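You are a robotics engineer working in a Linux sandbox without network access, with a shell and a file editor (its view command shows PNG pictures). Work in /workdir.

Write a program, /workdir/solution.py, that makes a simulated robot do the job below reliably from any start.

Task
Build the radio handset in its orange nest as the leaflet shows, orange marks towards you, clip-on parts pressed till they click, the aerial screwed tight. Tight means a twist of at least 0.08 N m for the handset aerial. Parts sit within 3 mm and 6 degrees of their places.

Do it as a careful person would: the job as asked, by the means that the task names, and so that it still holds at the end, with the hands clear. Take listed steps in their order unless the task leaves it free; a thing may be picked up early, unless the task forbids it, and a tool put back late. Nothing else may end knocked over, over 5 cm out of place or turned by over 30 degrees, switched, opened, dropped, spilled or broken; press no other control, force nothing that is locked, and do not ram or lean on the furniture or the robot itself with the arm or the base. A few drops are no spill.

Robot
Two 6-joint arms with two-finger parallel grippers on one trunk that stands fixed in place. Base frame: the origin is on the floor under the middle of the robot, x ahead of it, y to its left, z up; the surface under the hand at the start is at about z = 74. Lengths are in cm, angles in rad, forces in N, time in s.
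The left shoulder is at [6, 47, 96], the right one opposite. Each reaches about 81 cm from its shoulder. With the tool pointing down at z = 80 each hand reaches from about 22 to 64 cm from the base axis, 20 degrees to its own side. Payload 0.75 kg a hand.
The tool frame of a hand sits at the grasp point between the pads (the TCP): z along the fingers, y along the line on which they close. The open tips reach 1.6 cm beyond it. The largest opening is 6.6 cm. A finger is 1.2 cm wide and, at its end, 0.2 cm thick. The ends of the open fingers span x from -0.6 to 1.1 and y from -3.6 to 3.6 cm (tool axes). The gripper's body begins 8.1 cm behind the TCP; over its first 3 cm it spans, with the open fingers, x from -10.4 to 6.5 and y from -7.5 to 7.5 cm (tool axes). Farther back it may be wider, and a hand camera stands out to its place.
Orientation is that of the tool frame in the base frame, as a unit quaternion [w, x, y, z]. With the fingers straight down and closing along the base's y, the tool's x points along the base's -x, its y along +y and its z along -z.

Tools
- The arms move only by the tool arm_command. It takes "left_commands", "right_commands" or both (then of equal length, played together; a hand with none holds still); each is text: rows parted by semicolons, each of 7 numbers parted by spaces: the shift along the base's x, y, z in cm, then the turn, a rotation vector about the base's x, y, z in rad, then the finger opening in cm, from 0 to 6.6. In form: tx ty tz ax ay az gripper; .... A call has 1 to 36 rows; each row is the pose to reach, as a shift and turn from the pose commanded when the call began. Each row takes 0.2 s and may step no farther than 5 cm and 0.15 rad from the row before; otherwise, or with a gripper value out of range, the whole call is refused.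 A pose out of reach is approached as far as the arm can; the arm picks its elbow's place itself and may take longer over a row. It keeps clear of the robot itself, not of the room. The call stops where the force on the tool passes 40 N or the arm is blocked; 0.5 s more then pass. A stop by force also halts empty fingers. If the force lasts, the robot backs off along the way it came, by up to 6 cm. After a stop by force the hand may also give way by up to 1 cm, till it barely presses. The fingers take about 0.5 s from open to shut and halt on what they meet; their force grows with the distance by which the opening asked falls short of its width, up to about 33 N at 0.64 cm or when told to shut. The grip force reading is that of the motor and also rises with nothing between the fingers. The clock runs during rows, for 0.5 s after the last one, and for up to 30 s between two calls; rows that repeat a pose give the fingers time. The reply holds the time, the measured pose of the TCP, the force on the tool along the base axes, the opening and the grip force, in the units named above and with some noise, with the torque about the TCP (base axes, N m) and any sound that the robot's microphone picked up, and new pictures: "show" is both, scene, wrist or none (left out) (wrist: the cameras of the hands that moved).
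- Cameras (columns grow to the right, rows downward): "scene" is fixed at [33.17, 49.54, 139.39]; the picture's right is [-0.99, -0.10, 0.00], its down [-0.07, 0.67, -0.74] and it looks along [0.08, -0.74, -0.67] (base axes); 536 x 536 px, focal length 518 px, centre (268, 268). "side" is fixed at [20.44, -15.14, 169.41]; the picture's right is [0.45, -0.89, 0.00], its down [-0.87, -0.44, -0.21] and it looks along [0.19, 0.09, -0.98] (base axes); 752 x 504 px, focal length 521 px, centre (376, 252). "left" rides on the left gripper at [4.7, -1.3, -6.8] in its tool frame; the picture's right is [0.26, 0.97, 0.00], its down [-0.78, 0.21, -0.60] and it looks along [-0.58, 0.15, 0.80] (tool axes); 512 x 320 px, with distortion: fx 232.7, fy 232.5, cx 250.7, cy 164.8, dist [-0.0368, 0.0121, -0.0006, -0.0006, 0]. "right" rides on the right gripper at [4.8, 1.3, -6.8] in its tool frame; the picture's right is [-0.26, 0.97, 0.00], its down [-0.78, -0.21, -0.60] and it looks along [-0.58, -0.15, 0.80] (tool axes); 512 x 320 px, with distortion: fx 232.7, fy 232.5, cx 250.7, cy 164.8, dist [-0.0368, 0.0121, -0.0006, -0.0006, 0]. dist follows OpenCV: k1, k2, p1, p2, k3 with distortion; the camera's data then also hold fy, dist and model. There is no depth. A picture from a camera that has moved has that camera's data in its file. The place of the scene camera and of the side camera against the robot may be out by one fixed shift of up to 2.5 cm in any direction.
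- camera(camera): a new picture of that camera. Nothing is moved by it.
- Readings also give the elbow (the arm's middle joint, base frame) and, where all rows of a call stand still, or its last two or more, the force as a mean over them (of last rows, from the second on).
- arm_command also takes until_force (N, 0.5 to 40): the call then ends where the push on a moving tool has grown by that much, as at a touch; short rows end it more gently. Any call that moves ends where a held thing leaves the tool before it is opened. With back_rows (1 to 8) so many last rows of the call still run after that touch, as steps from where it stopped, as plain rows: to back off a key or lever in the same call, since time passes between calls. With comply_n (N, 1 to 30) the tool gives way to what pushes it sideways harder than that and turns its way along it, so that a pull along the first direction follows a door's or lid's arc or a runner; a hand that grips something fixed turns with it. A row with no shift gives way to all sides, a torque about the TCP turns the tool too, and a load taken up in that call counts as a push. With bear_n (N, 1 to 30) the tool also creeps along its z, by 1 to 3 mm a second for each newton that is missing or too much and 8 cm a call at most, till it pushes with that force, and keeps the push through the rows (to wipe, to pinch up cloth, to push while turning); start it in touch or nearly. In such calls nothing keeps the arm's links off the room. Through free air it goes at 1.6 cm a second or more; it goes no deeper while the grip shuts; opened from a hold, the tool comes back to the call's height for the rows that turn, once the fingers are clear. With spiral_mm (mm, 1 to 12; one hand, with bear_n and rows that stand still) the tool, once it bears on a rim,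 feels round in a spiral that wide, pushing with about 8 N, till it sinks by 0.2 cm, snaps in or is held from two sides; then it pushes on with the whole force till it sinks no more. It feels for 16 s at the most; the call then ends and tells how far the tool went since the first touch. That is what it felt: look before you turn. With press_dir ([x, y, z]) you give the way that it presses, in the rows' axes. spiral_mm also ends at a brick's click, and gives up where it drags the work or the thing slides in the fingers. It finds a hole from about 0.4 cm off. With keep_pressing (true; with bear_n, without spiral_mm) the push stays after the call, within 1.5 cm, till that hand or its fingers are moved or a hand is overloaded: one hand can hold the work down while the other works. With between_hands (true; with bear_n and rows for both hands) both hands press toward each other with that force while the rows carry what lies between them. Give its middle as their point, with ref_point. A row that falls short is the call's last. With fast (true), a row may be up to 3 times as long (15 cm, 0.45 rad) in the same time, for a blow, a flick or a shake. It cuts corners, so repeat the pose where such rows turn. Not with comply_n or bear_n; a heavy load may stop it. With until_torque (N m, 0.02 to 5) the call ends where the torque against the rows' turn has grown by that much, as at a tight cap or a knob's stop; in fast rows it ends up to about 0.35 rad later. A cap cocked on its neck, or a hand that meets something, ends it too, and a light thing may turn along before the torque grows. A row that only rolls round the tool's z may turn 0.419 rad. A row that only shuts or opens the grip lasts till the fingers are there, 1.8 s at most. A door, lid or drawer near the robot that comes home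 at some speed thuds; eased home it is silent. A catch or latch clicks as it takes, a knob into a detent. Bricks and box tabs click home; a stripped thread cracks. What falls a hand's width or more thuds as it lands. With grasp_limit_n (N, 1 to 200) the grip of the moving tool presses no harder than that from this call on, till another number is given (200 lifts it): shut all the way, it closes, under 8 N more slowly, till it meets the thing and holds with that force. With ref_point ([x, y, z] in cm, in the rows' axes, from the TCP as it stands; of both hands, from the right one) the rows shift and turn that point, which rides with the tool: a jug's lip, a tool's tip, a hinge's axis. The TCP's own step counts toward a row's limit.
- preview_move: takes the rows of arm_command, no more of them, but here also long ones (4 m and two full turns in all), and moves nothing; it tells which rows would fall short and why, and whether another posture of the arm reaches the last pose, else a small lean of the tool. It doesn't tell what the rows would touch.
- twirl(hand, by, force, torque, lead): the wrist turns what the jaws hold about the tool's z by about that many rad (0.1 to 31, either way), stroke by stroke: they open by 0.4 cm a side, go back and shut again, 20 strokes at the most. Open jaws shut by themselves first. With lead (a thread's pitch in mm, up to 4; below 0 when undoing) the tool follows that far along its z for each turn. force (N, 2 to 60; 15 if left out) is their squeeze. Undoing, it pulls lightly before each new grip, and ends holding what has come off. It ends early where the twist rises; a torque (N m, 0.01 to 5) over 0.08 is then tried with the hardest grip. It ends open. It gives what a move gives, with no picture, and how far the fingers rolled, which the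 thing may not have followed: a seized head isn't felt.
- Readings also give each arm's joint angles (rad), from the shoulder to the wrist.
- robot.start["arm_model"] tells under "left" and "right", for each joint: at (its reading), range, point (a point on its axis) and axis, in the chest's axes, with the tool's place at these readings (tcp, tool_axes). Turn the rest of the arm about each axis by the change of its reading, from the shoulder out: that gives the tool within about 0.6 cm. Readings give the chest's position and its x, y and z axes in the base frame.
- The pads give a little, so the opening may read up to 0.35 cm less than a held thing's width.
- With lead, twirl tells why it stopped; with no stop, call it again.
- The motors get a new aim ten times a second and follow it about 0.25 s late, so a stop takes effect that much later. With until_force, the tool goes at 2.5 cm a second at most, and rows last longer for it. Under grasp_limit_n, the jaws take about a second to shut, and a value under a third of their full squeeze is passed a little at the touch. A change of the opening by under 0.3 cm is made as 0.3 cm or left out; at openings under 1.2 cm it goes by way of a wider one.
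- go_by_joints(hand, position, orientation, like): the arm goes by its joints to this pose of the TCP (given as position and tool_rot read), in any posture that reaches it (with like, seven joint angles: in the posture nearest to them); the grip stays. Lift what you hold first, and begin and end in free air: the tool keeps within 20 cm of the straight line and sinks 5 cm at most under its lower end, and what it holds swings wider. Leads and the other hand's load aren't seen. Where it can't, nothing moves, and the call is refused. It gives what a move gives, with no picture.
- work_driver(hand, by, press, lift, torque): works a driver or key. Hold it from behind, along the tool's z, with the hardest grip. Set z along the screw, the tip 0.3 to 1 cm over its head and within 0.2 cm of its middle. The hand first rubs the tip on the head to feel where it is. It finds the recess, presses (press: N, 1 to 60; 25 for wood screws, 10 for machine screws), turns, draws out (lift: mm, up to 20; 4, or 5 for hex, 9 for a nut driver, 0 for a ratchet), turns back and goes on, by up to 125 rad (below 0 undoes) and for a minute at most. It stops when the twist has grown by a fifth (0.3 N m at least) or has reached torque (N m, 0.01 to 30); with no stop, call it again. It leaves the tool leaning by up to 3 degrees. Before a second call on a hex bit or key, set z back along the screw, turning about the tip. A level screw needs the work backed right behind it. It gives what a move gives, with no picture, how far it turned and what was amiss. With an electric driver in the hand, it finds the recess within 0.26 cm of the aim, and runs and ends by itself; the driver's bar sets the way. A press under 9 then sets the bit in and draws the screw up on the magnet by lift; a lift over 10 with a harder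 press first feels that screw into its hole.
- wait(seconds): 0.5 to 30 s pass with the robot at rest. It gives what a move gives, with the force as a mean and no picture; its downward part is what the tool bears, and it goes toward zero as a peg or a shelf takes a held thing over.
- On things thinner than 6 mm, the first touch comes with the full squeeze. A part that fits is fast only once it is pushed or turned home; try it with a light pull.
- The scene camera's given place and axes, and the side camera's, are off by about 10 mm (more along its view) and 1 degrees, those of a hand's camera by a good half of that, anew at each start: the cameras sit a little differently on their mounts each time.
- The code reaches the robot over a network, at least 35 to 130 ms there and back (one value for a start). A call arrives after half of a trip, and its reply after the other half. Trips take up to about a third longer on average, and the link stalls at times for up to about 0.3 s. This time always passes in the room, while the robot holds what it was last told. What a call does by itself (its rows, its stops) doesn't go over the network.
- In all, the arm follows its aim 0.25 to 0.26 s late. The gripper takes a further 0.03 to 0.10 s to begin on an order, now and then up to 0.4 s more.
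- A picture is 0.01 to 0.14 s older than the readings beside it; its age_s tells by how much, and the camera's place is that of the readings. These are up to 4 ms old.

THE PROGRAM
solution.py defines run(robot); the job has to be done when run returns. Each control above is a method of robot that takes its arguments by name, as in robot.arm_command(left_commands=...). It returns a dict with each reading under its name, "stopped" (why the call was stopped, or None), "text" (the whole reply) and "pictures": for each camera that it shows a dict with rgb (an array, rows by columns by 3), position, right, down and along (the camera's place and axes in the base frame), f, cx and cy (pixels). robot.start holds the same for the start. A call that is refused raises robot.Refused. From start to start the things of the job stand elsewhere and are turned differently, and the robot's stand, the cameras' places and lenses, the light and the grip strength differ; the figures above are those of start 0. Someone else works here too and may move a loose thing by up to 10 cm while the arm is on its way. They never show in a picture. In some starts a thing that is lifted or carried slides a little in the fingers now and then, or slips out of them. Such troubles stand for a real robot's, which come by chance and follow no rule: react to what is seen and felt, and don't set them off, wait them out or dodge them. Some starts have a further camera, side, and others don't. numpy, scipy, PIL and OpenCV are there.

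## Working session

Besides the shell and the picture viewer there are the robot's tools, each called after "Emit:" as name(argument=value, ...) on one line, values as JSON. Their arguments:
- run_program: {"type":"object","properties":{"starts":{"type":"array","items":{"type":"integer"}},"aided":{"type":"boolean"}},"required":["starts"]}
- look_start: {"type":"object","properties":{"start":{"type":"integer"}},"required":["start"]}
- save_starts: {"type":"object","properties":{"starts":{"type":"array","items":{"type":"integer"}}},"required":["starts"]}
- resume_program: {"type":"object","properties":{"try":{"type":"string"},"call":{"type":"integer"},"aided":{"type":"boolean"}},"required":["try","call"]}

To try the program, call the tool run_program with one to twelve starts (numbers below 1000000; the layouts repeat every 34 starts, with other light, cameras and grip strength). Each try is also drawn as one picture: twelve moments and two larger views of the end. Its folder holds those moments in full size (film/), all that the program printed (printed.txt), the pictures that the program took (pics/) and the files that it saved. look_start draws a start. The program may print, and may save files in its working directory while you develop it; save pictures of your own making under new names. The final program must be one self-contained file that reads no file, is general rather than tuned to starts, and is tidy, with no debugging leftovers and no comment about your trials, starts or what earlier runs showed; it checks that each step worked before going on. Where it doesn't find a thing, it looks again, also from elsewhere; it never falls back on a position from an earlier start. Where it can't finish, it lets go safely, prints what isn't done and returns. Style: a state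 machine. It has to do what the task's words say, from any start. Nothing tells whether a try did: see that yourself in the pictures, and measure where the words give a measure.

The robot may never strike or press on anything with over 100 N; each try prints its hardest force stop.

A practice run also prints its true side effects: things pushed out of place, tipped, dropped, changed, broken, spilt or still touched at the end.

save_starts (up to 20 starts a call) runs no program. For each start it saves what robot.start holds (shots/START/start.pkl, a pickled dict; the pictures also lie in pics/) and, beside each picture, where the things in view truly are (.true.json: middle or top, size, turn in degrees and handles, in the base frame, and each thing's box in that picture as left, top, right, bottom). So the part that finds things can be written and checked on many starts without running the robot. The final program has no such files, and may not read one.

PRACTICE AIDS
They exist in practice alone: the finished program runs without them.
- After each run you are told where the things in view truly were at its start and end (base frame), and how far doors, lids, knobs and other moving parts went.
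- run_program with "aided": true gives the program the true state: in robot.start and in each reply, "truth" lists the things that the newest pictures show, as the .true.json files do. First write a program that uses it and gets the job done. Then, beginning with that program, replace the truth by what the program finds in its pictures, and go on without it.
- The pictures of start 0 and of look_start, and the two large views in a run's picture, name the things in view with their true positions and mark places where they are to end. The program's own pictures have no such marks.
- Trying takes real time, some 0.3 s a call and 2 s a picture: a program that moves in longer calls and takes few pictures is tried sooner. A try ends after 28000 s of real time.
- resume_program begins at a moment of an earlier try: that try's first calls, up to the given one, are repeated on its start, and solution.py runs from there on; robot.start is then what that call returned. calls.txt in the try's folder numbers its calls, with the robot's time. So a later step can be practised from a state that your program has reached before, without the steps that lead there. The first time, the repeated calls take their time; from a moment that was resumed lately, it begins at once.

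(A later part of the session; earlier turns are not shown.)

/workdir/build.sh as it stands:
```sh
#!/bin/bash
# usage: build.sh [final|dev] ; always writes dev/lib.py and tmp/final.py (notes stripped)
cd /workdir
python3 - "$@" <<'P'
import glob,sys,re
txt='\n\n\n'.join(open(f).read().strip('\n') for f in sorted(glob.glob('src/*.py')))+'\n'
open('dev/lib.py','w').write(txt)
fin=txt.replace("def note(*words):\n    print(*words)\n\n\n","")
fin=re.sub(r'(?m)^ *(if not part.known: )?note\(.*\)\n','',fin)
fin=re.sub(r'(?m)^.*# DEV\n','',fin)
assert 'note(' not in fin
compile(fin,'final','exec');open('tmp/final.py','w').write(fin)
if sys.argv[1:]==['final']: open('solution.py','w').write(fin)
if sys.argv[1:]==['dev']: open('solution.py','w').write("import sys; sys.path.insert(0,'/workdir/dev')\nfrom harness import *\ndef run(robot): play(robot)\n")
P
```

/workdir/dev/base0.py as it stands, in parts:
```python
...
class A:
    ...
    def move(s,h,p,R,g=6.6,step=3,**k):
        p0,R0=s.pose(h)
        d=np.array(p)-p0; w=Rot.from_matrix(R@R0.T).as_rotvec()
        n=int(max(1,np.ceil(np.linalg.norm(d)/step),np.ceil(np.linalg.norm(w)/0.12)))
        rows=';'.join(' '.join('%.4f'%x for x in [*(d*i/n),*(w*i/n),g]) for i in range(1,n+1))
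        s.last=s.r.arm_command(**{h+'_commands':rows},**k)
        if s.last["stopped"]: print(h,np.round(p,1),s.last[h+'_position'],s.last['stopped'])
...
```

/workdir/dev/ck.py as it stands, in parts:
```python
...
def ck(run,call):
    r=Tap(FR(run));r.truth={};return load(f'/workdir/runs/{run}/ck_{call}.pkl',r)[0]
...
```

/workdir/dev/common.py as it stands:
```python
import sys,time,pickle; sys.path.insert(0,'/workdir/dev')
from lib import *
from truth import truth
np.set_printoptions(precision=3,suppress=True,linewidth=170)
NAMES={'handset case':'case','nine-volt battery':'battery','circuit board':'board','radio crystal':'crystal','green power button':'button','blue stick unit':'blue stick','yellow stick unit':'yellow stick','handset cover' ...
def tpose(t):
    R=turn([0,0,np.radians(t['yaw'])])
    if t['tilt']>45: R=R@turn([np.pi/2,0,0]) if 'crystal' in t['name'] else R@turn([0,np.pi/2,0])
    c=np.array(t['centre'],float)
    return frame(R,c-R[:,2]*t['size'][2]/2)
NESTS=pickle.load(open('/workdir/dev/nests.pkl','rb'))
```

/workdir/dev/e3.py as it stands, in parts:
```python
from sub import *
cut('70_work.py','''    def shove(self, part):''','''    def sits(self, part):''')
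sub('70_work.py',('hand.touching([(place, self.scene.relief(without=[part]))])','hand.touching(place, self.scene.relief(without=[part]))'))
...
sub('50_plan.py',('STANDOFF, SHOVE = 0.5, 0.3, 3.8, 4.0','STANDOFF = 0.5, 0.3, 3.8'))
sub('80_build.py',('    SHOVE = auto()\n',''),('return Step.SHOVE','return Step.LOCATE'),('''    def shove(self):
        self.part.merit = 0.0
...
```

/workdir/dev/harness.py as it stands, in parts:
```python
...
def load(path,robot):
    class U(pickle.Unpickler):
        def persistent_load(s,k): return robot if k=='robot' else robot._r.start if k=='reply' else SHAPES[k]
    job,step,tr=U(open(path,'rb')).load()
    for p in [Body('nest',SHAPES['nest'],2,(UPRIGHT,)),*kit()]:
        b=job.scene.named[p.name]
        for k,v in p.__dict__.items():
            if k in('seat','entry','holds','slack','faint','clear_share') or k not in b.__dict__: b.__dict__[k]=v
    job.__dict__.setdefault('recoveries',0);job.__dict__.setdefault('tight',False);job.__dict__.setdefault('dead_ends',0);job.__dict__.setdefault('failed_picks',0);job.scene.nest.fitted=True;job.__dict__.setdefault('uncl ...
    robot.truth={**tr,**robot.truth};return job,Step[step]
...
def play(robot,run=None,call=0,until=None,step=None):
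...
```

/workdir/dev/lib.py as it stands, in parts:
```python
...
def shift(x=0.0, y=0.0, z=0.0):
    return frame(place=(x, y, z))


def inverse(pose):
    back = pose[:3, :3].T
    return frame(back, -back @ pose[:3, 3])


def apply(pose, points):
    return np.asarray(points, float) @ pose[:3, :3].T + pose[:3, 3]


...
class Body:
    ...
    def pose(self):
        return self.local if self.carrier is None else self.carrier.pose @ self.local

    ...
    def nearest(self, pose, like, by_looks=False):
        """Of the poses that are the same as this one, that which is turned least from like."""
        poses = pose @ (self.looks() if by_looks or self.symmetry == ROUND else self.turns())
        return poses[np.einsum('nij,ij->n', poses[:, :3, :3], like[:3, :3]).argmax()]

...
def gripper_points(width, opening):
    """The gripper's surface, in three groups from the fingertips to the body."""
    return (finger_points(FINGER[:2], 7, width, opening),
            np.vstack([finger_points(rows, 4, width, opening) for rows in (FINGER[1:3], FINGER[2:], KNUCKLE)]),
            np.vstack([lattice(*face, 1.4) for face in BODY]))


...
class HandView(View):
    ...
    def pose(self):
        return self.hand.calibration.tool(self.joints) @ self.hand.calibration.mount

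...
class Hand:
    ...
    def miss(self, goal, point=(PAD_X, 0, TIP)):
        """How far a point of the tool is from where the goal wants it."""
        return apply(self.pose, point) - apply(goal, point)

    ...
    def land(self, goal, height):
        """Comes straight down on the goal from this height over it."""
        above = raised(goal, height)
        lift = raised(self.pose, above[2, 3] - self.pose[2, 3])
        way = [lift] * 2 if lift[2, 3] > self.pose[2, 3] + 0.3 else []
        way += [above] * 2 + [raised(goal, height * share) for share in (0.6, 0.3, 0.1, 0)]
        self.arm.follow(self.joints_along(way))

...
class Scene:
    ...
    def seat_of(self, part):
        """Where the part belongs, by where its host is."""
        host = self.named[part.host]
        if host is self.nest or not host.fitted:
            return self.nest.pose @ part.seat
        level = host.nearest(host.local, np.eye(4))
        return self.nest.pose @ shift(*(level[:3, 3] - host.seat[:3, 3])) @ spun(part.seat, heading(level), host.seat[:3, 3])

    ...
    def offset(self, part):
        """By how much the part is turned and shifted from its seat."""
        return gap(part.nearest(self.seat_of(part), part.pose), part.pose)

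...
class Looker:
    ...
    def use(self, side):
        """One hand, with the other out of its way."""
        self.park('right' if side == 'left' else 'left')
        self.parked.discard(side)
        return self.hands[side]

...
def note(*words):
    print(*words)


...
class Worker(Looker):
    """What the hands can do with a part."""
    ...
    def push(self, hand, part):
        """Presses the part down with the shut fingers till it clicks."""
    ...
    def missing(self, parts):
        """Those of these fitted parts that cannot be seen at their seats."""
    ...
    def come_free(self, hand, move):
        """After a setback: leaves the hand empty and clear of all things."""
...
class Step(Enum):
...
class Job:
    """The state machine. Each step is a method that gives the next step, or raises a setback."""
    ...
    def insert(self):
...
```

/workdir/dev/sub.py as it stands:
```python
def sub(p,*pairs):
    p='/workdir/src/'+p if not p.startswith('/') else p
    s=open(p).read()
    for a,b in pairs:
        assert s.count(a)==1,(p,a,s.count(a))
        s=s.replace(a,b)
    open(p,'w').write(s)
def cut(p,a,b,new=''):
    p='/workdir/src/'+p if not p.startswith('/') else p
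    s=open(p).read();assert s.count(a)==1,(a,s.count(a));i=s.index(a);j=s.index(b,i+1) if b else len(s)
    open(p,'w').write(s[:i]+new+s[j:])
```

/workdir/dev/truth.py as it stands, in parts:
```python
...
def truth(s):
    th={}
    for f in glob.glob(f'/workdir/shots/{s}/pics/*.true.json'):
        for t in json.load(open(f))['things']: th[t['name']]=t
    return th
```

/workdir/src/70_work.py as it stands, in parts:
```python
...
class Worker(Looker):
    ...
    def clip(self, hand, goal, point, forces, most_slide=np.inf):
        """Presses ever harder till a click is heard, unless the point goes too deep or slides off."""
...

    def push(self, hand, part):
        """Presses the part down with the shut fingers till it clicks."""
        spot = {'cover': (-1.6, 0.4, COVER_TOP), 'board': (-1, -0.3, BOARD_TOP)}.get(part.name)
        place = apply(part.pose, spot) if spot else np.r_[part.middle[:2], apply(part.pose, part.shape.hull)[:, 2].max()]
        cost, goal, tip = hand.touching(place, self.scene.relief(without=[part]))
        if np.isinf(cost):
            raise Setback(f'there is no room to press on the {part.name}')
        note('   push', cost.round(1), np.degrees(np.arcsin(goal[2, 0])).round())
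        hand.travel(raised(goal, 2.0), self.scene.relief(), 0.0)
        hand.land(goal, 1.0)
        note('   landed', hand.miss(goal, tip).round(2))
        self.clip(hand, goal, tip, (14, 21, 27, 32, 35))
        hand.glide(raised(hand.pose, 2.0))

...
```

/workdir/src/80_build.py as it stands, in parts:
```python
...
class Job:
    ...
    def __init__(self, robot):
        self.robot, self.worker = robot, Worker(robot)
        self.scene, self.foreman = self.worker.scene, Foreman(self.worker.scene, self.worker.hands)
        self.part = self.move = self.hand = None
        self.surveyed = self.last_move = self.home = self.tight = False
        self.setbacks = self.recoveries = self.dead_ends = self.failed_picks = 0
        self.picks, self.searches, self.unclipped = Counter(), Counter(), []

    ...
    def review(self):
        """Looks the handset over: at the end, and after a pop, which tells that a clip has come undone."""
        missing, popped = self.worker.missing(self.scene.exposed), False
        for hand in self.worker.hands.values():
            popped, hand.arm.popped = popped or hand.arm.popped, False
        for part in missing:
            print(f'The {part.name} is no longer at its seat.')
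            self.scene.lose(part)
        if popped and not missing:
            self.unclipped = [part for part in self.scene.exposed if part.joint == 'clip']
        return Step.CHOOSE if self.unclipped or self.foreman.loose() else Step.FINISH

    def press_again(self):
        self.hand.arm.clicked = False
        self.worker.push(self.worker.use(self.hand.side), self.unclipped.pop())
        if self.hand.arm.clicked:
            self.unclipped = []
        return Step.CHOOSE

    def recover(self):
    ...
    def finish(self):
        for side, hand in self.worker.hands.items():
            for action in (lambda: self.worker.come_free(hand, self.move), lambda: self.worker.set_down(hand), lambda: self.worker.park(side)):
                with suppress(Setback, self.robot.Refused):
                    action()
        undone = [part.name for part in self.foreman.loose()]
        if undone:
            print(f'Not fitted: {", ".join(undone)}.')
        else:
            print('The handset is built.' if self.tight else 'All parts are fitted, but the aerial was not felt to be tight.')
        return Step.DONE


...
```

```bash
cd /workdir; cat dev/ck.py; cat src/35_hand.py src/50_plan.py
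```

```text
from harness import *
class FR:
    Refused=ValueError
    def __init__(s,run): s.start=pickle.load(open(f'/workdir/runs/{run}/start.pkl','rb'))
def ck(run,call):
    r=Tap(FR(run));r.truth={};return load(f'/workdir/runs/{run}/ck_{call}.pkl',r)[0]
lib.note=print
# ---------------------------------------------------------------- the gripper

TIP = 1.6
PAD_X = 0.34
# Sections of a finger: z, then its span along x and, from the pad outwards, along y.
FINGER = np.array([(TIP, -0.154, 0.833, 0.0, 0.162), (-0.9, -1.019, 1.343, 0.232, 1.245), (-2.2, -1.6, 1.6, 0.25, 1.85),
                   (-5.5, -3.4, 1.6, 0.25, 2.0)])
KNUCKLE = np.array([(-3.0, -1.0, 1.8, 0.6, 3.4), (-5.5, -3.0, 2.0, 0.6, 4.0)])
# The faces of the gripper's body: the rail, the hand camera, the block that stands out opposite, and the wrist.
BODY = (((-3.4, 3.0), (-7.5, 7.5), (-8.1, -8.1)), ((3.0, 6.4), (-3.4, 3.4), (-5.6, -5.6)), ((6.5, 6.5), (-3.4, 3.4), (-8.1, -6.8)),
        ((-10.4, -4.8), (-2.8, 2.8), (-8.1, -8.1)), ((-11.8, -11.8), (-2.8, 2.8), (-14, -10)),
        ((4, 4), (-3.5, 3.5), (-18, -9.7)), ((-4, -4), (-3.5, 3.5), (-18, -15.5)))
# How far forward and up the robot keeps clear of its own trunk, and the corners of the open gripper that count for that.
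TRUNK = (17.6, 87.5)
CORNERS = np.array([*product((-1.8, 1.9), (-3.7, 3.7), [TIP]), *product((-2.0, 2.0), (-5.5, 5.5), [-4.0]),
                    *product((-3.4, 6.5), (-8.1, 0, 8.1), [-8.1]), *product([6.5], (-3, 3), [-5.6]), *product([-10.4], (-3, 3), [-11])])


def section(row, width, side):
    z, x0, x1, y0, y1 = row
    return np.array([(x0, y0, z), (x1, y0, z), (x1, y1, z), (x0, y1, z)]) * [1, side, 1] + side * width / 2 * Y


def finger_shape(width):
    """The outlines of the fingers' ends."""
    shape = Shape()
    for side in (-1, 1):
        tip, root = (section(row, width, side) for row in FINGER[:2])
        shape.solid(np.vstack([tip, root]))
        normals = unit(np.cross(tip - root, np.roll(root, -1, axis=0) - root))
        normals *= np.sign((normals * (root - shape.corners[-1].mean(axis=0))).sum(axis=1, keepdims=True))
        for k in range(4):
            shape.edge(tip[k], root[k], normals[k - 1], normals[k], 'dark', 0)
            shape.edge(tip[k], tip[(k + 1) % 4], normals[k], Z, 'dark', 0)
    return shape


def finger_points(rows, count, width, opening):
    """Points on the space that both fingers sweep between two widths."""
    steps = np.linspace(0, 1, count)[:, None]
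    return np.array([(x, side * y, z) for z, x0, x1, y0, y1 in rows[0] + steps * (rows[1] - rows[0])
                     for x in (x0, (x0 + x1) / 2, x1) for y in (width / 2 + y0, opening / 2 + y1) for side in (-1, 1)])


@cache
def gripper_points(width, opening):
    """The gripper's surface, in three groups from the fingertips to the body."""
    return (finger_points(FINGER[:2], 7, width, opening),
            np.vstack([finger_points(rows, 4, width, opening) for rows in (FINGER[1:3], FINGER[2:], KNUCKLE)]),
            np.vstack([lattice(*face, 1.4) for face in BODY]))


def block_fingers(view, mount, width):
    """Marks the pixels that the fingers cover."""
    for side, rows in product((-1, 1), (FINGER[:2], FINGER[1:3], FINGER[2:], KNUCKLE)):
        corners = np.vstack([section(row, width, side) for row in rows])
        pixels = view.project(apply(inverse(mount), corners))
        cv2.fillConvexPoly(view.blocked, cv2.convexHull(np.round(pixels).astype(np.int32)), 1)
    view.blocked = cv2.dilate(view.blocked, cv2.getStructuringElement(cv2.MORPH_ELLIPSE, (7, 7)))


def find_mount(view, told, width):
    """Where the camera truly sits on the gripper, from the fingers in its picture."""
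    shape, prior = finger_shape(width), inverse(told)
    firm = firmness(prior, np.eye(3), 0.006, [0.35, 0.35, 0.7], about=told[:3, 3])
    starts = sorted((slide_search(view, shape, shift(z=z) @ prior, 28) for z in np.arange(-1.6, 1.7, 0.4)), key=lambda s: -s[0])
    match = max((refine(view, shape, pose, prior, firm) for _, pose in starts[:3]), key=lambda m: m.share)
    return inverse(match.pose), match.share
# ---------------------------------------------------------------- planning grasps

PLAY, SEAT_PLAY, STANDOFF = 0.5, 0.3, 3.8
SKEWS = np.radians([0, -12, 12, -25, 25, -35, 35, -45, 45])
# For fingertips, fingers and body: the margin kept sideways, and the least and an ample height over things.
CLEARANCES = ((0.06, 0.1, 0.3), (0.35, 0.3, 1.0), (0.9, 0.6, 4.0))


@dataclass
class Grasp:
    """The tool's pose in a part's axes, the width between the pads, and what speaks against it."""
    pose: np.ndarray
    width: float
    hold: Hold
    cost: float


@cache
def grasps_of(part):
    """Ways to hold a part; most of those that its symmetry makes of them are left out."""
    grasps = []
    for hold in part.holds:
        spans, found = np.array(hold.spans), []
        width, middle = np.ptp(spans[hold.axis]), spans.mean(axis=1)
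        spans[hold.axis] = middle[hold.axis]
        face = lattice(*spans, 0.1)
        area = np.prod(np.delete(np.ptp(spans, axis=1), hold.axis)) / len(face)
        sides, arc = ((1, -1), 360 / part.symmetry) if hold.axis == 2 or part.symmetry == 1 else ((1,), 360)
        for side, angle, point, depth in product(sides, np.radians(np.arange(0, arc, 7.5)), hold.points, (-0.2, 0.0, 0.2, 0.45, 0.8)):
            across = side * np.eye(3)[hold.axis]
            forward = turn(angle * across) @ np.eye(3)[hold.axis - 1]
            rotation = np.c_[np.cross(across, forward), across, forward]
            pose = frame(rotation, point - rotation @ [PAD_X, 0, TIP - depth])
            x, _, z = apply(inverse(pose), face).T
            covered = area * ((z < TIP) & (z > 0) & (np.abs(x - PAD_X) < 0.5 + 0.25 * (TIP - z))).sum()
            if covered > 0.22:
                cost = hold.cost + 0.5 / covered + 0.12 * (point[0] - part.shape.centre[0]) ** 2
                found += [Grasp(spun(pose, yaw, middle), width, hold, cost) for yaw in hold.yaws]
        gripper = placed(np.array([grasp.pose for grasp in found]), np.vstack(gripper_points(width + 0.1, width + 2 * PLAY)))
        grasps += [grasp for grasp, touches in zip(found, part.shape.holds(gripper, grow=0.02).any(axis=1)) if not touches]
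    return grasps


class Relief:
    """How high things stand over the table. Round the bench, leaflets and other kits are taken to rise, except up to where a part lies."""

    CELL, CORNER, CELLS = 0.125, np.array([12.0, -62.0]), np.array([640, 992])

    def __init__(self, nest, things, clearings):
        self.nest, self.level = nest, nest[2]
        self.xs, self.ys = ((self.CORNER[k] + self.CELL * np.arange(self.CELLS[k])).astype(np.float32) for k in (0, 1))
        x, y = self.xs[:, None] - np.float32(nest[0]), self.ys - np.float32(nest[1])
        ground = np.maximum(np.clip(2 * (x - 15), 0, 27), np.clip(np.abs(y) - 34.5, 0, 9))
        for place, radius in clearings:
            if place[0] + radius > nest[0] + 15 or abs(place[1] - nest[1]) + radius > 34.5:
                away = np.hypot(np.maximum(0, self.xs[:, None] - np.float32(place[0])), self.ys - np.float32(place[1]))
                ground = np.minimum(ground, 2 * np.maximum(0, away - np.float32(radius)))
        self.heights, self.grown = ground + np.float32(self.level), {}
        for shape, pose in things:
            for corners in shape.corners:
                corners = apply(pose, corners)
                cells = self.cells(corners)
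                low, high = cells.min(axis=0), cells.max(axis=0) + 1
                window = self.heights[low[0]:high[0], low[1]:high[1]]
                outline = cv2.convexHull((cells - low)[:, ::-1].astype(np.int32))
                np.maximum(window, cv2.fillConvexPoly(np.zeros_like(window), outline, float(corners[:, 2].max())), out=window)

    def cells(self, points):
        return np.clip(((points[..., :2] - self.CORNER) / self.CELL).astype(int), 0, self.CELLS - 1)

    def height(self, points, margin):
        """How high the highest thing within the margin of each point stands."""
        if margin not in self.grown:
            size = 2 * int(np.ceil(margin / self.CELL)) + 1
            self.grown[margin] = cv2.dilate(self.heights, cv2.getStructuringElement(cv2.MORPH_ELLIPSE, (size, size)))
        cells = self.cells(points)
        return self.grown[margin][cells[..., 0], cells[..., 1]]

    def headroom(self, poses, points, margin):
        """For each pose, the least height of the points over all that lies within the margin of them."""
        points = placed(poses, points)
        return (points[..., 2] - self.height(points, margin)).min(axis=1)

    def crowding(self, tools, width, opening, slack=1.0, standoff=0.0):
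        """What speaks against tool poses for want of room, also so far before them; without bound where there is none."""
        cost = np.zeros(len(tools))
        for points, (margin, least, ample) in zip(gripper_points(round(width, 1), round(opening, 1)), CLEARANCES):
            left = np.isfinite(cost)
            room = self.headroom(tools[left], points, margin * slack)
            if ample > 1 and standoff:
                room = np.minimum(room, self.headroom(tools[left] @ shift(z=-standoff), points, margin * slack))
            cost[left] += np.where(room > least * slack, 3 * np.maximum(0, 1 - room / ample) ** 2, np.inf)
        return cost

    @cached_property
    def space(self):
        """How far each place on the bench is from its edge and from the nearest thing."""
        free = (self.heights < self.level + 0.1) & (self.xs[:, None] > self.nest[0] - 20.5) & (self.ys > self.nest[1] - 28)
        return self.CELL * cv2.distanceTransform(free.astype(np.uint8), cv2.DIST_L2, 5)


@dataclass
class Rating:
    """For a part at a pose, and for each hand and grasp: the cost of holding it so, the tool's pose and its opening."""
    pose: np.ndarray
    costs: np.ndarray
    tools: np.ndarray
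    openings: np.ndarray


@dataclass
class Move:
    """One hand takes a part up with the tool at reach (the part's axes), and to the target with the tool at drop."""
    side: str
    grasp: Grasp
    reach: np.ndarray
    opening: float
    target: np.ndarray
    drop: np.ndarray
    cost: float


class Planner:
    """Finds the cheapest chain of grasps that takes a part to its seat, by way of free places on the table if need be."""

    REGRASP = 7.0
    # Where parts are best laid down, and where else: x from the nest, y from the robot.
    HOMES = (((-13, 0), (-13, 16), (-13, -16)), ((-2, 22), (-2, -20), (-13, 28), (-13, -26)))

    def __init__(self, part, hands, slack=1.0, grasps=None):
        self.part, self.hands, self.slack, self.grasps = part, hands, slack, grasps or grasps_of(part)
        self.poses = np.array([grasp.pose for grasp in self.grasps])
        self.widths = np.array([grasp.width for grasp in self.grasps])
        self.costs = np.array([grasp.cost for grasp in self.grasps])
        self.firm = np.array([grasp.hold.firm for grasp in self.grasps])

    def rate(self, pose, relief, seat=False, skews=(0.0,)):
        """With skews, the fingers may also meet the part askew and turn it as they close."""
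        turns = self.part.turns()
        tools = (pose @ turns)[:, None] @ self.poses
        pads = tools[..., :3, :3] @ [PAD_X, 0, TIP - 0.5] + tools[..., :3, 3]
        tools = np.concatenate([frame(turn(skew * Z)) @ tools for skew in skews])
        tools[..., :3, 3] = np.tile(pads, (len(skews), 1, 1)) - tools[..., :3, :3] @ [PAD_X, 0, TIP - 0.5]
        skew = np.abs(np.repeat(skews, len(turns)))[:, None] + 0 * self.widths
        spans = self.widths / np.cos(skew) + 1.6 * np.tan(skew)
        possible = (np.abs(tools[..., 2, 1]) < 0.15) & (tools[..., 2, 2] < -0.5) & (spans < WIDEST - 0.6)
        possible &= self.firm | (not seat)
        openings = np.minimum(spans + 2 * (SEAT_PLAY if seat else PLAY * (0.5 + 0.5 * self.slack)), WIDEST)
        these = tools[possible]
        tilt = np.arcsin(these[:, 2, 0])
        joints, cost = map(np.array, zip(*(hand.postures(these, 6 if seat else 2) for hand in self.hands)))
        if self.part.caught:
            cost += 3 * np.abs(tilt) / np.maximum(np.sin(joints[..., 4]), 0.1)
        cost += np.where(tilt < 0, 4.0 if seat else 2.5, 2.0) * tilt ** 2 + 12 * skew[possible]
        for tool in self.part.mishaps:
            cost += 3 * (np.einsum('nij,ij->n', these[:, :3, :3], tool[:3, :3]) > 2.93) * (np.linalg.norm((these - tool)[:, :3, 3], axis=1) < 5)
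        sizes = np.c_[np.broadcast_to(self.widths, possible.shape)[possible], openings[possible]]
        for size in np.unique(sizes, axis=0):
            left = (sizes == size).all(axis=1) & np.isfinite(cost).any(axis=0)
            cost[:, left] += relief.crowding(these[left], *size, self.slack, 0 if seat else STANDOFF)
        costs = np.full((len(cost), *possible.shape), np.inf)
        costs[:, possible] = cost
        if self.part.caught:
            costs = sum(np.minimum(np.roll(costs, k, axis=1), np.inf if abs(k) < 2 else 15) for k in range(-3, 4)) / 7
        best = costs.argmin(axis=1), np.arange(len(self.grasps))
        return Rating(pose, costs.min(axis=1), tools[best], openings[best])

    def rate_askew(self, pose, relief):
        rating = self.rate(pose, relief, skews=SKEWS[:5])
        return rating if (rating.costs + self.costs).min() < 14 else self.rate(pose, relief, skews=SKEWS)

    def ease(self, pose, relief):
        """The least cost of taking the part up from this pose."""
        return (self.rate_askew(pose, relief).costs + self.costs).min()

    def stops(self, relief, homes, rests, height=0.0):
        """Ratings of the poses in which the part could be laid down, on the free places nearest to some homes."""
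        part, poses = self.part, []
        places = relief.nest + lattice((-19, 12), (-26, 32), (0, 0), 1.0)
        block = part.shape.block(1.5)
        ways = [np.hypot(places[:, 0] - max(relief.nest[0] + x, 31), places[:, 1] - y) for x, y in homes]
        for rest in rests:
            for yaw in np.radians(range(0, 360 // part.symmetry if abs(rest[2, 2]) > 0.99 else 360, 15)):
                pose = part.resting(turn(yaw * Z) @ rest, height * Z)
                footprint = np.unique(apply(pose, block).round(1) * [1, 1, 0], axis=0)
                room = relief.space[tuple(relief.cells(places[:, None] + footprint).T)].min(axis=0)
                cost = np.where(room > 0.8, 4 * np.maximum(0, 2.8 - room), np.inf) + 10 * np.maximum(0, 28.5 - places[:, 0] - footprint[:, 0].min())
                poses += [shift(*places[k]) @ pose for k in {(cost + way).argmin() for way in ways} if np.isfinite(cost[k])]
        return [self.rate(pose, relief) for pose in poses]

    def link(self, source, target):
        costs = source.costs + target.costs + self.costs
        hand, index = best = np.unravel_index(costs.argmin(), costs.shape)
        return Move(self.hands[hand].side, self.grasps[index], inverse(source.pose) @ source.tools[best], source.openings[best],
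                    target.pose, target.tools[best], costs[best])

    def chain(self, source, relief, seat, later=None):
        """The moves, or none where there is no way; given a later relief, the part is to wait on the table till then."""
        last = self.rate(seat, later or relief, seat=True)
        chains = [] if later else [[self.link(self.rate(source, relief), last)]]
        if chains and chains[0][0].cost < self.REGRASP + 4:
            return chains[0]
        first = self.rate_askew(source, relief)
        if not np.isfinite(first.costs.min() + last.costs.min()):
            return []
        stops = []
        for homes in self.HOMES:
            stops += self.stops(relief, homes, self.part.rests[:2])
            heads, tails = [self.link(first, stop) for stop in stops], [self.link(stop, last) for stop in stops]
            chains += zip(heads, tails)
            if min(map(self.price, chains), default=np.inf) > 2 * self.REGRASP + 8:
                cheapest = [np.argsort([move.cost for move in moves])[:40] for moves in (heads, tails)]
                chains += [(heads[a], self.link(stops[a], stops[b]), tails[b]) for a, b in product(*cheapest)]
            if min(map(self.price, chains), default=np.inf) < first.costs.min() + last.costs.min() + 2 * self.REGRASP + 8:
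                break
        best = min(chains, key=self.price, default=[])
        return list(best) if np.isfinite(self.price(best)) else []

    def price(self, chain):
        return sum(move.cost for move in chain) + self.REGRASP * (len(chain) - 1) if chain else np.inf
```

```bash
cd /workdir; cat dev/zp.py; ls runs/053_start128/pics | sed -n 30,70p
```

```text
# zp.py RUN part calls... : zoomed crops about a part: raw, prior (left), post (right)
from show import *
run,name=sys.argv[1:3];ims=[];lab=[]
for k in map(int,sys.argv[3:]):
    d,v=loadv(run,k);c=v.project(apply(d['post'][name],SH[name].centre)[None])[0].astype(int)
    r=int(max(24,232*np.ptp(SH[name].hull,axis=0).max()/d['post'][name][2,3]*1.1));s=300/(2*r)
    x0,y0=np.clip(c[0]-r,0,512-2*r),np.clip(c[1]-r,0,max(0,320-2*r));crop=(x0,y0,x0+2*r,y0+2*r)
    for key in('raw','prior','post'):
        it=[] if key=='raw' else [(SH[name],d[key][name],[])]
        ims.append(viz.overlay(v,it,s,crop));lab.append(f'{k} {key} {d["merits"].get(name,0):.2f}')
mont(ims,'/workdir/tmp/a.png',3,labels=lab)
029_right.png
032_left.json
032_left.png
033_left.json
033_left.png
035_left.json
035_left.png
036_left.json
036_left.png
038_left.json
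038_left.png
043_left.json
043_left.png
044_left.json
044_left.png
046_left.json
046_left.png
051_left.json
051_left.png
053_left.json
053_left.png
054_left.json
054_left.png
057_right.json
057_right.png
062_right.json
062_right.png
063_right.json
063_right.png
070_right.json
070_right.png
071_right.json
071_right.png
074_left.json
074_left.png
080_left.json
080_left.png
082_left.json
082_left.png
084_left.json
084_left.png
```

```bash
cd /workdir/dev; cat > q1.py <<'P'
from ck import *
for run,call in (('053_start128',117),('049_start114',123),('049_start107',178),('040_start87',211),('053_start109',None)):
    if call is None: continue
    try: job=ck(run,call)
    except Exception as e: print(run,e);continue
    h=job.hand;p=job.part
    seat=job.scene.seat_of(p)
    pts=apply(h.pose,gripper_points(round(h.arm.width,1),round(h.arm.width,1))[0])
    loc=apply(inverse(p.nearest(seat,p.pose)),pts)
    print(run,p.name,'tilt',np.degrees(np.arcsin(h.pose[2,0])).round(),'roll',np.degrees(np.arcsin(h.pose[2,1])).round(1),'lowest',loc[loc[:,2].argsort()[:4]].round(2).tolist(),'offset',gap(p.nearest(seat,p.pose),p.pose).round(3))
    print('  planned', apply(job.move.grasp.pose,gripper_points(1.3,1.3)[0])[:,2].min().round(2), job.move.grasp.hold.axis)
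P
OPENBLAS_NUM_THREADS=1 python3 q1.py; cd ..; ls runs/055_start128/pics; python3 - <<'P'
from PIL import Image
import glob
fs=sorted(glob.glob('/workdir/runs/055_start128/pics/*.png'))
print(fs)
P
```

```text
053_start128 crystal tilt 44.0 roll -0.5 lowest [[0.71, -0.39, 0.32], [0.55, -0.38, 0.32], [-0.65, -0.37, 0.33], [-0.81, -0.37, 0.33]] offset [-0.004  0.009 -0.012 -0.05  -0.024  0.004]
  planned 0.49 0
049_start114 crystal tilt 45.0 roll -0.4 lowest [[0.79, -0.41, 0.34], [0.63, -0.41, 0.34], [-0.57, -0.42, 0.34], [-0.73, -0.42, 0.35]] offset [-0.005  0.006  0.004  0.026  0.037 -0.063]
  planned 0.49 0
049_start107 blue stick tilt 44.0 roll -0.3 lowest [[0.54, 1.42, 0.21], [0.54, 1.25, 0.21], [0.53, -1.25, 0.22], [0.53, -1.41, 0.22]] offset [ 0.002 -0.008 -0.002  0.011  0.031 -0.125]
  planned 0.55 1
040_start87 yellow stick tilt 44.0 roll 1.0 lowest [[0.78, -1.31, 0.19], [0.77, -1.15, 0.2], [0.67, 1.35, 0.24], [0.67, 1.51, 0.24]] offset [ 0.014 -0.019  0.026  0.017  0.073 -0.171]
  planned 0.55 1
152_right.json
152_right.png
153_right.json
153_right.png
['/workdir/runs/055_start128/pics/152_right.png', '/workdir/runs/055_start128/pics/153_right.png']
```

```bash
cd /workdir; cat > solution.py <<'P'
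import sys; sys.path.insert(0,'/workdir/dev')
from harness import *
import lib
def again(self):
    part=self.scene.named['crystal']
    for k in range(4):
        self.hand.arm.clicked=False
        try: self.worker.push(self.worker.use(self.hand.side), part)
        except Setback as e: note('setback',e); self.worker.come_free(self.hand,self.move)
        t=self.robot.truth['crystal'];note('truth',t['centre'],t['yaw'],t['tilt'],self.hand.arm.clicked, self.scene.offset(part).round(2))
        self.worker.missing([part])
        t=self.robot.truth['crystal'];note('truth',t)
        if self.hand.arm.clicked: break
    return Step.DONE
Job.press_again=again
def run(robot): play(robot,'053_start128',117,until=lambda j,s:s.name in('LOCATE',))
P
```

```text
(no output)
```

Emit:
resume_program(try="053_start128", call=117, aided=true)

```text
start 128: the program ran to its end; ended at 435 s after 3 calls; force stops 0; side effects: none; picture: runs/056_start128/film.png
truly, at the start (base frame, cm): handset case middle [42.9, 21.4, 74.8], turned -143.0 degrees; nine-volt battery middle [35.2, 8.5, 74.8], turned -85.0 degrees; circuit board middle [47.5, 11.0, 74.8], turned -1.0 degrees; radio crystal middle [53.2, -21.4, 74.4], turned 31.0 degrees; green power button middle [40.3, -13.1, 74.6], turned -100.0 degrees; blue stick unit middle [32.0, -7.8, 75.3], turned 92.0 degrees; yellow stick unit middle [35.4, -0.3, 75.3], turned 15.0 degrees; handset cover middle [61.0, -3.7, 76.0], turned -90.0 degrees; handset aerial middle [57.7, -18.4, 78.5], turned -117.0 degrees; red lamp lens middle [29.6, 9.6, 74.7], turned 35.0 degrees; blue thumb cap middle [39.4, -19.3, 74.7], turned -36.0 degrees; yellow thumb cap middle [44.7, -22.8, 74.7], turned -137.0 degrees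; new white gear middle [40.2, 35.5, 75.1], turned -90.0 degrees
truly, at the end (base frame, cm): handset case middle [46.6, -3.0, 75.4], turned -90.0 degrees; nine-volt battery middle [46.6, -3.0, 75.8], turned -90.0 degrees; circuit board middle [46.6, -3.0, 76.6], turned -90.0 degrees; radio crystal middle [47.7, -3.0, 77.7], turned 89.0 degrees; green power button middle [40.3, -13.1, 74.6], turned -100.0 degrees; blue stick unit middle [32.0, -7.8, 75.3], turned 92.0 degrees; yellow stick unit middle [35.4, -0.3, 75.3], turned 15.0 degrees; handset cover middle [61.0, -3.7, 76.0], turned -90.0 degrees; handset aerial middle [57.7, -18.4, 78.5], turned -117.0 degrees; red lamp lens middle [29.6, 9.6, 74.7], turned 35.0 degrees; blue thumb cap middle [39.4, -19.3, 74.7], turned -36.0 degrees; yellow thumb cap middle [44.7, -22.8, 74.7], turned -137.0 degrees; red thumb nut middle [47.2, 52.0, 80.3], turned -90.0 degrees; clear bridge middle [47.2, 52.0, 79.1], turned -90.0 degrees; new white gear middle [40.2, 35.5, 75.1], turned -90.0 degrees; green gear middle [47.2, 45.9, 76.2], turned -90.0 degrees
```

```bash
cd /workdir; cat runs/056_start128/notes.txt | cut -c1-260
```

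```text
== RELEASE crystal call 117 t 430 cpu 3
   [v120]
   see nest:0.81 board:0.67 case:0.67 cover:0.81 crystal:0.66 | [ 0.   -0.   -0.   -0.01 -0.   -0.  ]
   seated off [ 0.   -0.   -0.   -0.02 -0.   -0.  ]
== VERIFY crystal call 120 t 435 cpu 4
>> The crystal is fitted.
   truth [47.7, -3.0, 77.7] 89.0 0
== LOCATE button call 120 t 435 cpu 4
```

```bash
cd /workdir; cat >> solution.py <<'P'
_lg=Worker.let_go
Worker.let_go=lambda s,h,p,b=0:_lg(s,h,p,-3.0)
P
```

```text
(no output)
```

Emit:
resume_program(try="053_start128", call=117, aided=true)

```text
start 128: the program ran to its end; ended at 480 s after 29 calls; force stops 0; side effects: none; picture: runs/057_start128/film.png
truly, at the start (base frame, cm): handset case middle [42.9, 21.4, 74.8], turned -143.0 degrees; nine-volt battery middle [35.2, 8.5, 74.8], turned -85.0 degrees; circuit board middle [47.5, 11.0, 74.8], turned -1.0 degrees; radio crystal middle [53.2, -21.4, 74.4], turned 31.0 degrees; green power button middle [40.3, -13.1, 74.6], turned -100.0 degrees; blue stick unit middle [32.0, -7.8, 75.3], turned 92.0 degrees; yellow stick unit middle [35.4, -0.3, 75.3], turned 15.0 degrees; handset cover middle [61.0, -3.7, 76.0], turned -90.0 degrees; handset aerial middle [57.7, -18.4, 78.5], turned -117.0 degrees; red lamp lens middle [29.6, 9.6, 74.7], turned 35.0 degrees; blue thumb cap middle [39.4, -19.3, 74.7], turned -36.0 degrees; yellow thumb cap middle [44.7, -22.8, 74.7], turned -137.0 degrees; new white gear middle [40.2, 35.5, 75.1], turned -90.0 degrees
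truly, at the end (base frame, cm): handset case middle [46.6, -3.0, 75.4], turned -90.0 degrees; nine-volt battery middle [46.7, -3.2, 75.8], turned -90.0 degrees; circuit board middle [46.6, -3.0, 76.6], turned -90.0 degrees; radio crystal middle [47.7, -3.0, 77.7], turned 91.0 degrees; green power button middle [40.3, -13.1, 74.6], turned -100.0 degrees; blue stick unit middle [32.0, -7.8, 75.3], turned 92.0 degrees; yellow stick unit middle [35.4, -0.3, 75.3], turned 15.0 degrees; handset cover middle [61.0, -3.7, 76.0], turned -90.0 degrees; handset aerial middle [57.7, -18.4, 78.5], turned -117.0 degrees; red lamp lens middle [29.6, 9.6, 74.7], turned 35.0 degrees; blue thumb cap middle [39.4, -19.3, 74.7], turned -36.0 degrees; yellow thumb cap middle [44.7, -22.8, 74.7], turned -137.0 degrees; red thumb nut middle [47.2, 52.0, 80.3], turned -90.0 degrees; clear bridge middle [47.2, 52.0, 79.1], turned -90.0 degrees; new white gear middle [40.2, 35.5, 75.1], turned -90.0 degrees; green gear middle [47.2, 45.9, 76.2], turned -90.0 degrees
```

```bash
cd /workdir; cat runs/057_start128/notes.txt | cut -c1-360
```

```text
== RELEASE crystal call 117 t 430 cpu 3
   HEARD pop
   [v120]
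   see nest:0.81 case:0.81 board:0.60 cover:0.81 crystal:0.49 | [-0.   -0.   -0.   -0.02  0.01  0.  ]
   seated off [-0.   -0.   -0.   -0.03  0.01 -0.  ]
== VERIFY crystal call 120 t 435 cpu 4
>> The crystal is fitted.
   truth [47.8, -3.0, 77.8] 90.0 0
== REVIEW crystal call 120 t 435 cpu 4
   [v121]
   review board:0.83 nest:0.75 case:0.67 blue stick:0.79 yellow stick:0.73 crystal:0.87 button:0.95
== PRESS_AGAIN crystal call 121 t 439 cpu 6
   push 0.5 16.0
   landed [0.01 0.04 0.03]
   press 14 [-0.13  0.01 -0.11] [-4.9 -4.3 14.1] False
   press 21 [-0.18  0.06 -0.14] [-2.4 -1.9 19.1] False
   press 27 [-0.18  0.07 -0.17] [ 5.5  6.2 27.2] False
   press 32 [-0.19  0.08 -0.19] [ 2.   2.4 30.9] False
   press 35 [-0.19  0.05 -0.22] [-2.8 -2.4 35.6] False
truth [47.8, -3.0, 77.8] 91.0 0 False [-0.   -0.    0.   -0.02  0.01 -0.01]
   [v130]
   review board:0.76 nest:0.84 case:0.81 yellow stick:0.76 blue stick:0.81 crystal:0.69 button:0.97
truth {'name': 'radio crystal', 'centre': [47.8, -3.0, 77.8], 'size': [1.3, 0.8, 1.4], 'yaw': 91.0, 'tilt': 0, 'foot_top_z': [77.1, 78.5]}
   push 0.4 16.0
   landed [0.   0.08 0.12]
   press 14 [-0.18  0.08 -0.04] [ 2.5  2.8 13.4] False
   press 21 [-0.21  0.11 -0.09] [-3.3 -5.1 21.1] False
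   press 27 [-0.22  0.12 -0.11] [ 7.2  7.8 27.4] False
   press 32 [-0.23  0.13 -0.14] [ 1.2  1.2 32.9] False
   press 35 [-0.25  0.12 -0.15] [-2.3 -2.4 36. ] False
truth [47.7, -3.0, 77.8] 92.0 0 False [-0.   -0.   -0.   -0.02  0.01 -0.  ]
   [v139]
   review board:0.76 nest:0.85 case:0.75 yellow stick:0.76 blue stick:0.76 button:0.92 crystal:0.52
truth {'name': 'radio crystal', 'centre': [47.7, -3.0, 77.8], 'size': [1.3, 0.8, 1.4], 'yaw': 92.0, 'tilt': 0, 'foot_top_z': [77.1, 78.5]}
   push 0.4 16.0
   landed [0.08 0.04 0.16]
   press 14 [-0.06 -0.02  0.01] [-6.4 -6.7 11.9] False
   press 21 [-0.05  0.01 -0.03] [ 4.1  5.1 19.8] False
   HEARD snap
   press 27 [-0.04  0.04 -0.1 ] [ 9.9 12.3 26.6] True
truth [47.7, -3.0, 77.7] 91.0 0 True [-0.   -0.   -0.   -0.02  0.01 -0.  ]
   [v146]
   review nest:0.85 board:0.76 case:0.78 yellow stick:0.77 blue stick:0.81 crystal:0.55 button:0.96
truth {'name': 'radio crystal', 'centre': [47.7, -3.0, 77.7], 'size': [1.3, 0.8, 1.4], 'yaw': 91.0, 'tilt': 0, 'foot_top_z': [77.0, 78.4]}
```

```bash
cd /workdir/dev; python3 - <<'P'
from sub import *
sub('70_work.py',('''        """Presses the part down with the shut fingers till it clicks."""''','''        """Presses the part down with the shut fingers till it clicks; each new try makes up for how far the last one slid."""'''),
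('''        hand.land(goal, 1.0)
        note('   landed', hand.miss(goal, tip).round(2))
        self.clip(hand, goal, tip, (14, 21, 27, 32, 35))
''','''        trim = np.zeros(2)
        for _ in range(tries):
            hand.land(shift(*trim) @ goal, 1.0)
            note('   landed', hand.miss(goal, tip).round(2))
            if self.clip(hand, goal, tip, (14, 21, 27, 33)) or hand.miss(goal, tip)[2] < -0.35:
                break
            trim = np.clip(trim - 0.8 * hand.miss(goal, tip)[:2], -0.3, 0.3)
'''),
('''    def push(self, hand, part):''','''    def push(self, hand, part, tries=3):'''))
sub('80_build.py',
('''        self.surveyed = self.last_move = self.home = self.tight = False
''','''        self.surveyed = self.last_move = self.home = self.tight = self.undone_clip = False
'''),
('''            self.unclipped = [part for part in self.scene.exposed if part.joint == 'clip']
''','''            clips = [part for part in self.scene.exposed if part.joint == 'clip']
            self.unclipped, self.undone_clip = clips[-1:] + clips, True
'''),
('''    def press_again(self):
''','''    def press_again(self):
        """Presses on one clip after the other, the last one fitted first and last, till the one that came undone clicks."""
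'''),
('''            self.unclipped = []
        return Step.CHOOSE
''','''            self.unclipped, self.undone_clip = [], False
        return Step.CHOOSE
'''),
('''        else:
            print('The handset is built.' if self.tight else 'All parts are fitted, but the aerial was not felt to be tight.')
''','''        elif not self.tight:
            print('All parts are fitted, but the aerial was not felt to be tight.')
        elif self.undone_clip:
            print('All parts are fitted, but a clip that came undone was not heard to click again.')
        else:
            print('The handset is built.')
'''))
P
cd ..; sed -i "s/job.__dict__.setdefault('tight',False);/job.__dict__.setdefault('tight',False);job.__dict__.setdefault('undone_clip',False);/" dev/harness.py; ./build.sh; cat src/60_scene.py | sed -n 1,165p
```

```text
# ---------------------------------------------------------------- keeping track of things

TABLE = 74.0


def spreads(pose, axes, turns, shifts, about=(0, 0, 0)):
    return np.linalg.inv(firmness(pose, axes, turns, shifts, about))


def silhouette(view, shape, pose):
    return cv2.convexHull(np.round(view.project(apply(pose, shape.hull))).astype(np.int32))


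def pixel_doubt(view, shape, pose, cov):
    """By how many pixels the shape's corners may be out."""
    corners = shape.hull[::1 + len(shape.hull) // 8]
    seen = apply(pose, corners)
    moves = [view.project(apply(nudge(pose, 0.01 * step), corners)) - view.project(seen) for step in np.linalg.cholesky(cov).T]
    return 100 * np.sqrt(np.square(moves).sum(axis=(0, 2)).mean() / 2)


class Scene:
    """The nest and the parts, as the hands' cameras have shown them."""

    def __init__(self, belief):
        self.belief = belief
        self.nest, self.parts = Body('nest', nest_shape(), 2, (UPRIGHT,)), kit()
        self.nest.fitted = True
        self.named = {body.name: body for body in (self.nest, *self.parts)}

    @property
    def level(self):
        return self.nest.pose[2, 3] if self.nest.known else TABLE

    def others(self, view, body):
        return [other for other in self.named.values()
                if other is not body and other.known and other.carrier in (None, self.nest, view.hand)]

    def screens(self, view, body, pose):
        """The things that may hide some of a body at this pose in the camera's axes."""
        x, y, w, h = cv2.boundingRect(silhouette(view, body.shape, pose))
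        found = []
        for other in self.others(view, body):
            place = view.sees(other)
            a, b, c, d = cv2.boundingRect(silhouette(view, other.shape, place))
            if apply(place, other.shape.hull)[:, 2].min() > 0.5 and a < x + w and x < a + c and b < y + h and y < b + d:
                found.append((other.shape, place))
        return found

    def fit_near(self, view, body, pose, cov, screens):
        """The best match near a pose that is known this well."""
        firm, doubt = np.linalg.inv(cov), pixel_doubt(view, body.shape, pose, cov)
        starts = [pose]
        if doubt > 1.5:
            centre = apply(pose, body.shape.centre)
            along = centre @ pose[:3, :3]
            scale = np.sqrt(along @ cov[3:, 3:] @ along) / (centre @ centre)
            vague = scale * np.ptp(silhouette(view, body.shape, pose), axis=0).max() > 3
            starts += [slide_search(view, body.shape, shift(*(k * scale * centre)) @ pose, 3 * doubt + 2, screens)[1]
                       for k in ((-1.4, 0, 1.4) if vague else (0,))]
        reaches = (10, 7, 5, 3, 2, 1.5, 1.5)[np.searchsorted([-8, -5, -1.5], -doubt):]
        return max((refine(view, body.shape, start, pose, firm, screens, reaches) for start in starts), key=lambda m: m.count)

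    def match(self, view, body):
        """The best match where a body is thought to be; None if too little of it shows."""
        pose = view.sees(body)
        if apply(pose, body.shape.centre)[2] < 3:
            return None
        screens = self.screens(view, body, pose)
        if len(visible_edges(view, body.shape, pose, screens).index) < 16:
            return None
        return self.fit_near(view, body, pose, self.belief.spread(view, body), screens)

    def loosen(self, view, body, amount):
        """Allows for the body to have moved: in the fingers, on the table or, if it is fixed, as the arm's play makes it seem."""
        if body.carrier is view.hand:
            view.hand.may_have_slid(amount)
        elif body.fitted:
            self.belief.loosen(view.hand.calibration, np.diag(np.r_[[0] * 12, amount * Calibration.PLAY, [0] * 6] ** 2))
        else:
            self.belief.loosen(body, amount ** 2 * spreads(body.pose, np.eye(3), (0.002, 0.002, 0.04), (0.13, 0.13, 0.02), body.shape.centre))

    def match_freely(self, view, body, match):
        """A clearly better match that is found by doubting what is known, or else this one."""
        known = self.belief.cov.copy()
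        self.loosen(view, body, 3.0)
        freer = self.match(view, body)
        if freer.share > max(body.clear_share + 0.04, match.share + 0.15) and freer.count > 18:
            return freer
        self.belief.cov = known
        return match

    def take_in(self, view, only=None):
        """Learns from all that is near in a view, the fixed and the clearest first; gives the share of each thing's edges that showed."""
        near = [body for body in ([only] if only else self.others(view, None))
                if np.ptp(body.shape.hull, axis=0).max() > 0.065 * np.linalg.norm(body.middle - view.pose[:3, 3])]
        for body in near:
            if body.carrier is self.nest and not body.fitted:
                self.loosen(view, body, 0.2)
        matches = {body: match for body in near if (match := self.match(view, body))}
        order = sorted(matches, key=lambda body: -(1 + 2 * body.fitted) * matches[body].count * matches[body].share ** 2)
        anchored = False
        for body in order:
            match = matches[body] if body is order[0] or body.carrier is view.hand else self.match(view, body)
            if match and match.share < body.clear_share and not (body.faint or body.fitted and anchored):
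                match = self.match_freely(view, body, match)
            if not match:
                continue
            matches[body] = match
            if match.share > (0.4 if body.carrier is view.hand else body.clear_share):
                self.belief.absorb(view, body, match)
                anchored |= body.fitted
            elif match.share > 0.4 and not body.fitted:
                body.correct(gap(view.sees(body), match.pose))
        return {body: matches[body].share for body in order}

    def put(self, part, carrier, pose, cov):
        part.carrier, part.local = carrier, inverse(carrier.pose) @ pose
        self.belief.reset(part, cov)

    def lay(self, part, pose, place=0.3, yaw=0.08):
        """The part rests on the table at about this pose."""
        up = pose[2, :3]
        rotation = aligning(pose[:3, :3] @ (np.sign(up) * (np.abs(up) == np.abs(up).max())), Z) @ pose[:3, :3]
        pose = part.resting(rotation, apply(pose, part.shape.centre) * [1, 1, 0] + self.level * Z)
        self.put(part, self.nest, pose, spreads(pose, np.eye(3), (0.005, 0.005, yaw), (place, place, 0.05), part.shape.centre))

    def lose(self, part):
        if part.known:
            part.last_seen = part.middle
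        part.carrier = part.local = None
        part.fitted = part.sure = part.doubted = part.caught = False
        part.ends_alike, part.turned = part.name == 'crystal', 0.0

    def seat_of(self, part):
        """Where the part belongs, by where its host is."""
        host = self.named[part.host]
        if host is self.nest or not host.fitted:
            return self.nest.pose @ part.seat
        level = host.nearest(host.local, np.eye(4))
        return self.nest.pose @ shift(*(level[:3, 3] - host.seat[:3, 3])) @ spun(part.seat, heading(level), host.seat[:3, 3])

    @property
    def deck(self):
        """The height of the handset's top face over the table."""
        tops = (('cover', COVER_TOP), ('board', BOARD_TOP), ('case', CASE_FLOOR))
        return next((self.named[name].seat[2, 3] + top for name, top in tops if self.named[name].fitted), NEST_TOP)

    @property
    def exposed(self):
        """The fitted parts that show from above."""
        lid = max((k for k, part in enumerate(self.parts) if part.fitted and part.name in ('board', 'cover')), default=0)
        return [part for k, part in enumerate(self.parts) if part.fitted and (k >= lid or part.name == 'button')]

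    def offset(self, part):
        """By how much the part is turned and shifted from its seat."""
        return gap(part.nearest(self.seat_of(part), part.pose), part.pose)

    def relief(self, without=(), fitted=()):
        """All things but some and those in a hand, with some taken to be at their seats already."""
        lying = [body for body in self.named.values() if body.known and body.carrier in (None, self.nest)]
        things = [(body.shape, self.seat_of(body) if body in fitted else body.pose) for body in lying if body not in without]
        places = [(part.middle if part.known else part.last_seen, part) for part in self.parts]
        return Relief(self.nest.pose[:3, 3], things, [(place, np.ptp(part.shape.hull, axis=0)[:2].max() / 2 + 2)
                                                      for place, part in places if place is not None])
```

```bash
cd /workdir; ./build.sh dev
```

```text
(no output)
```

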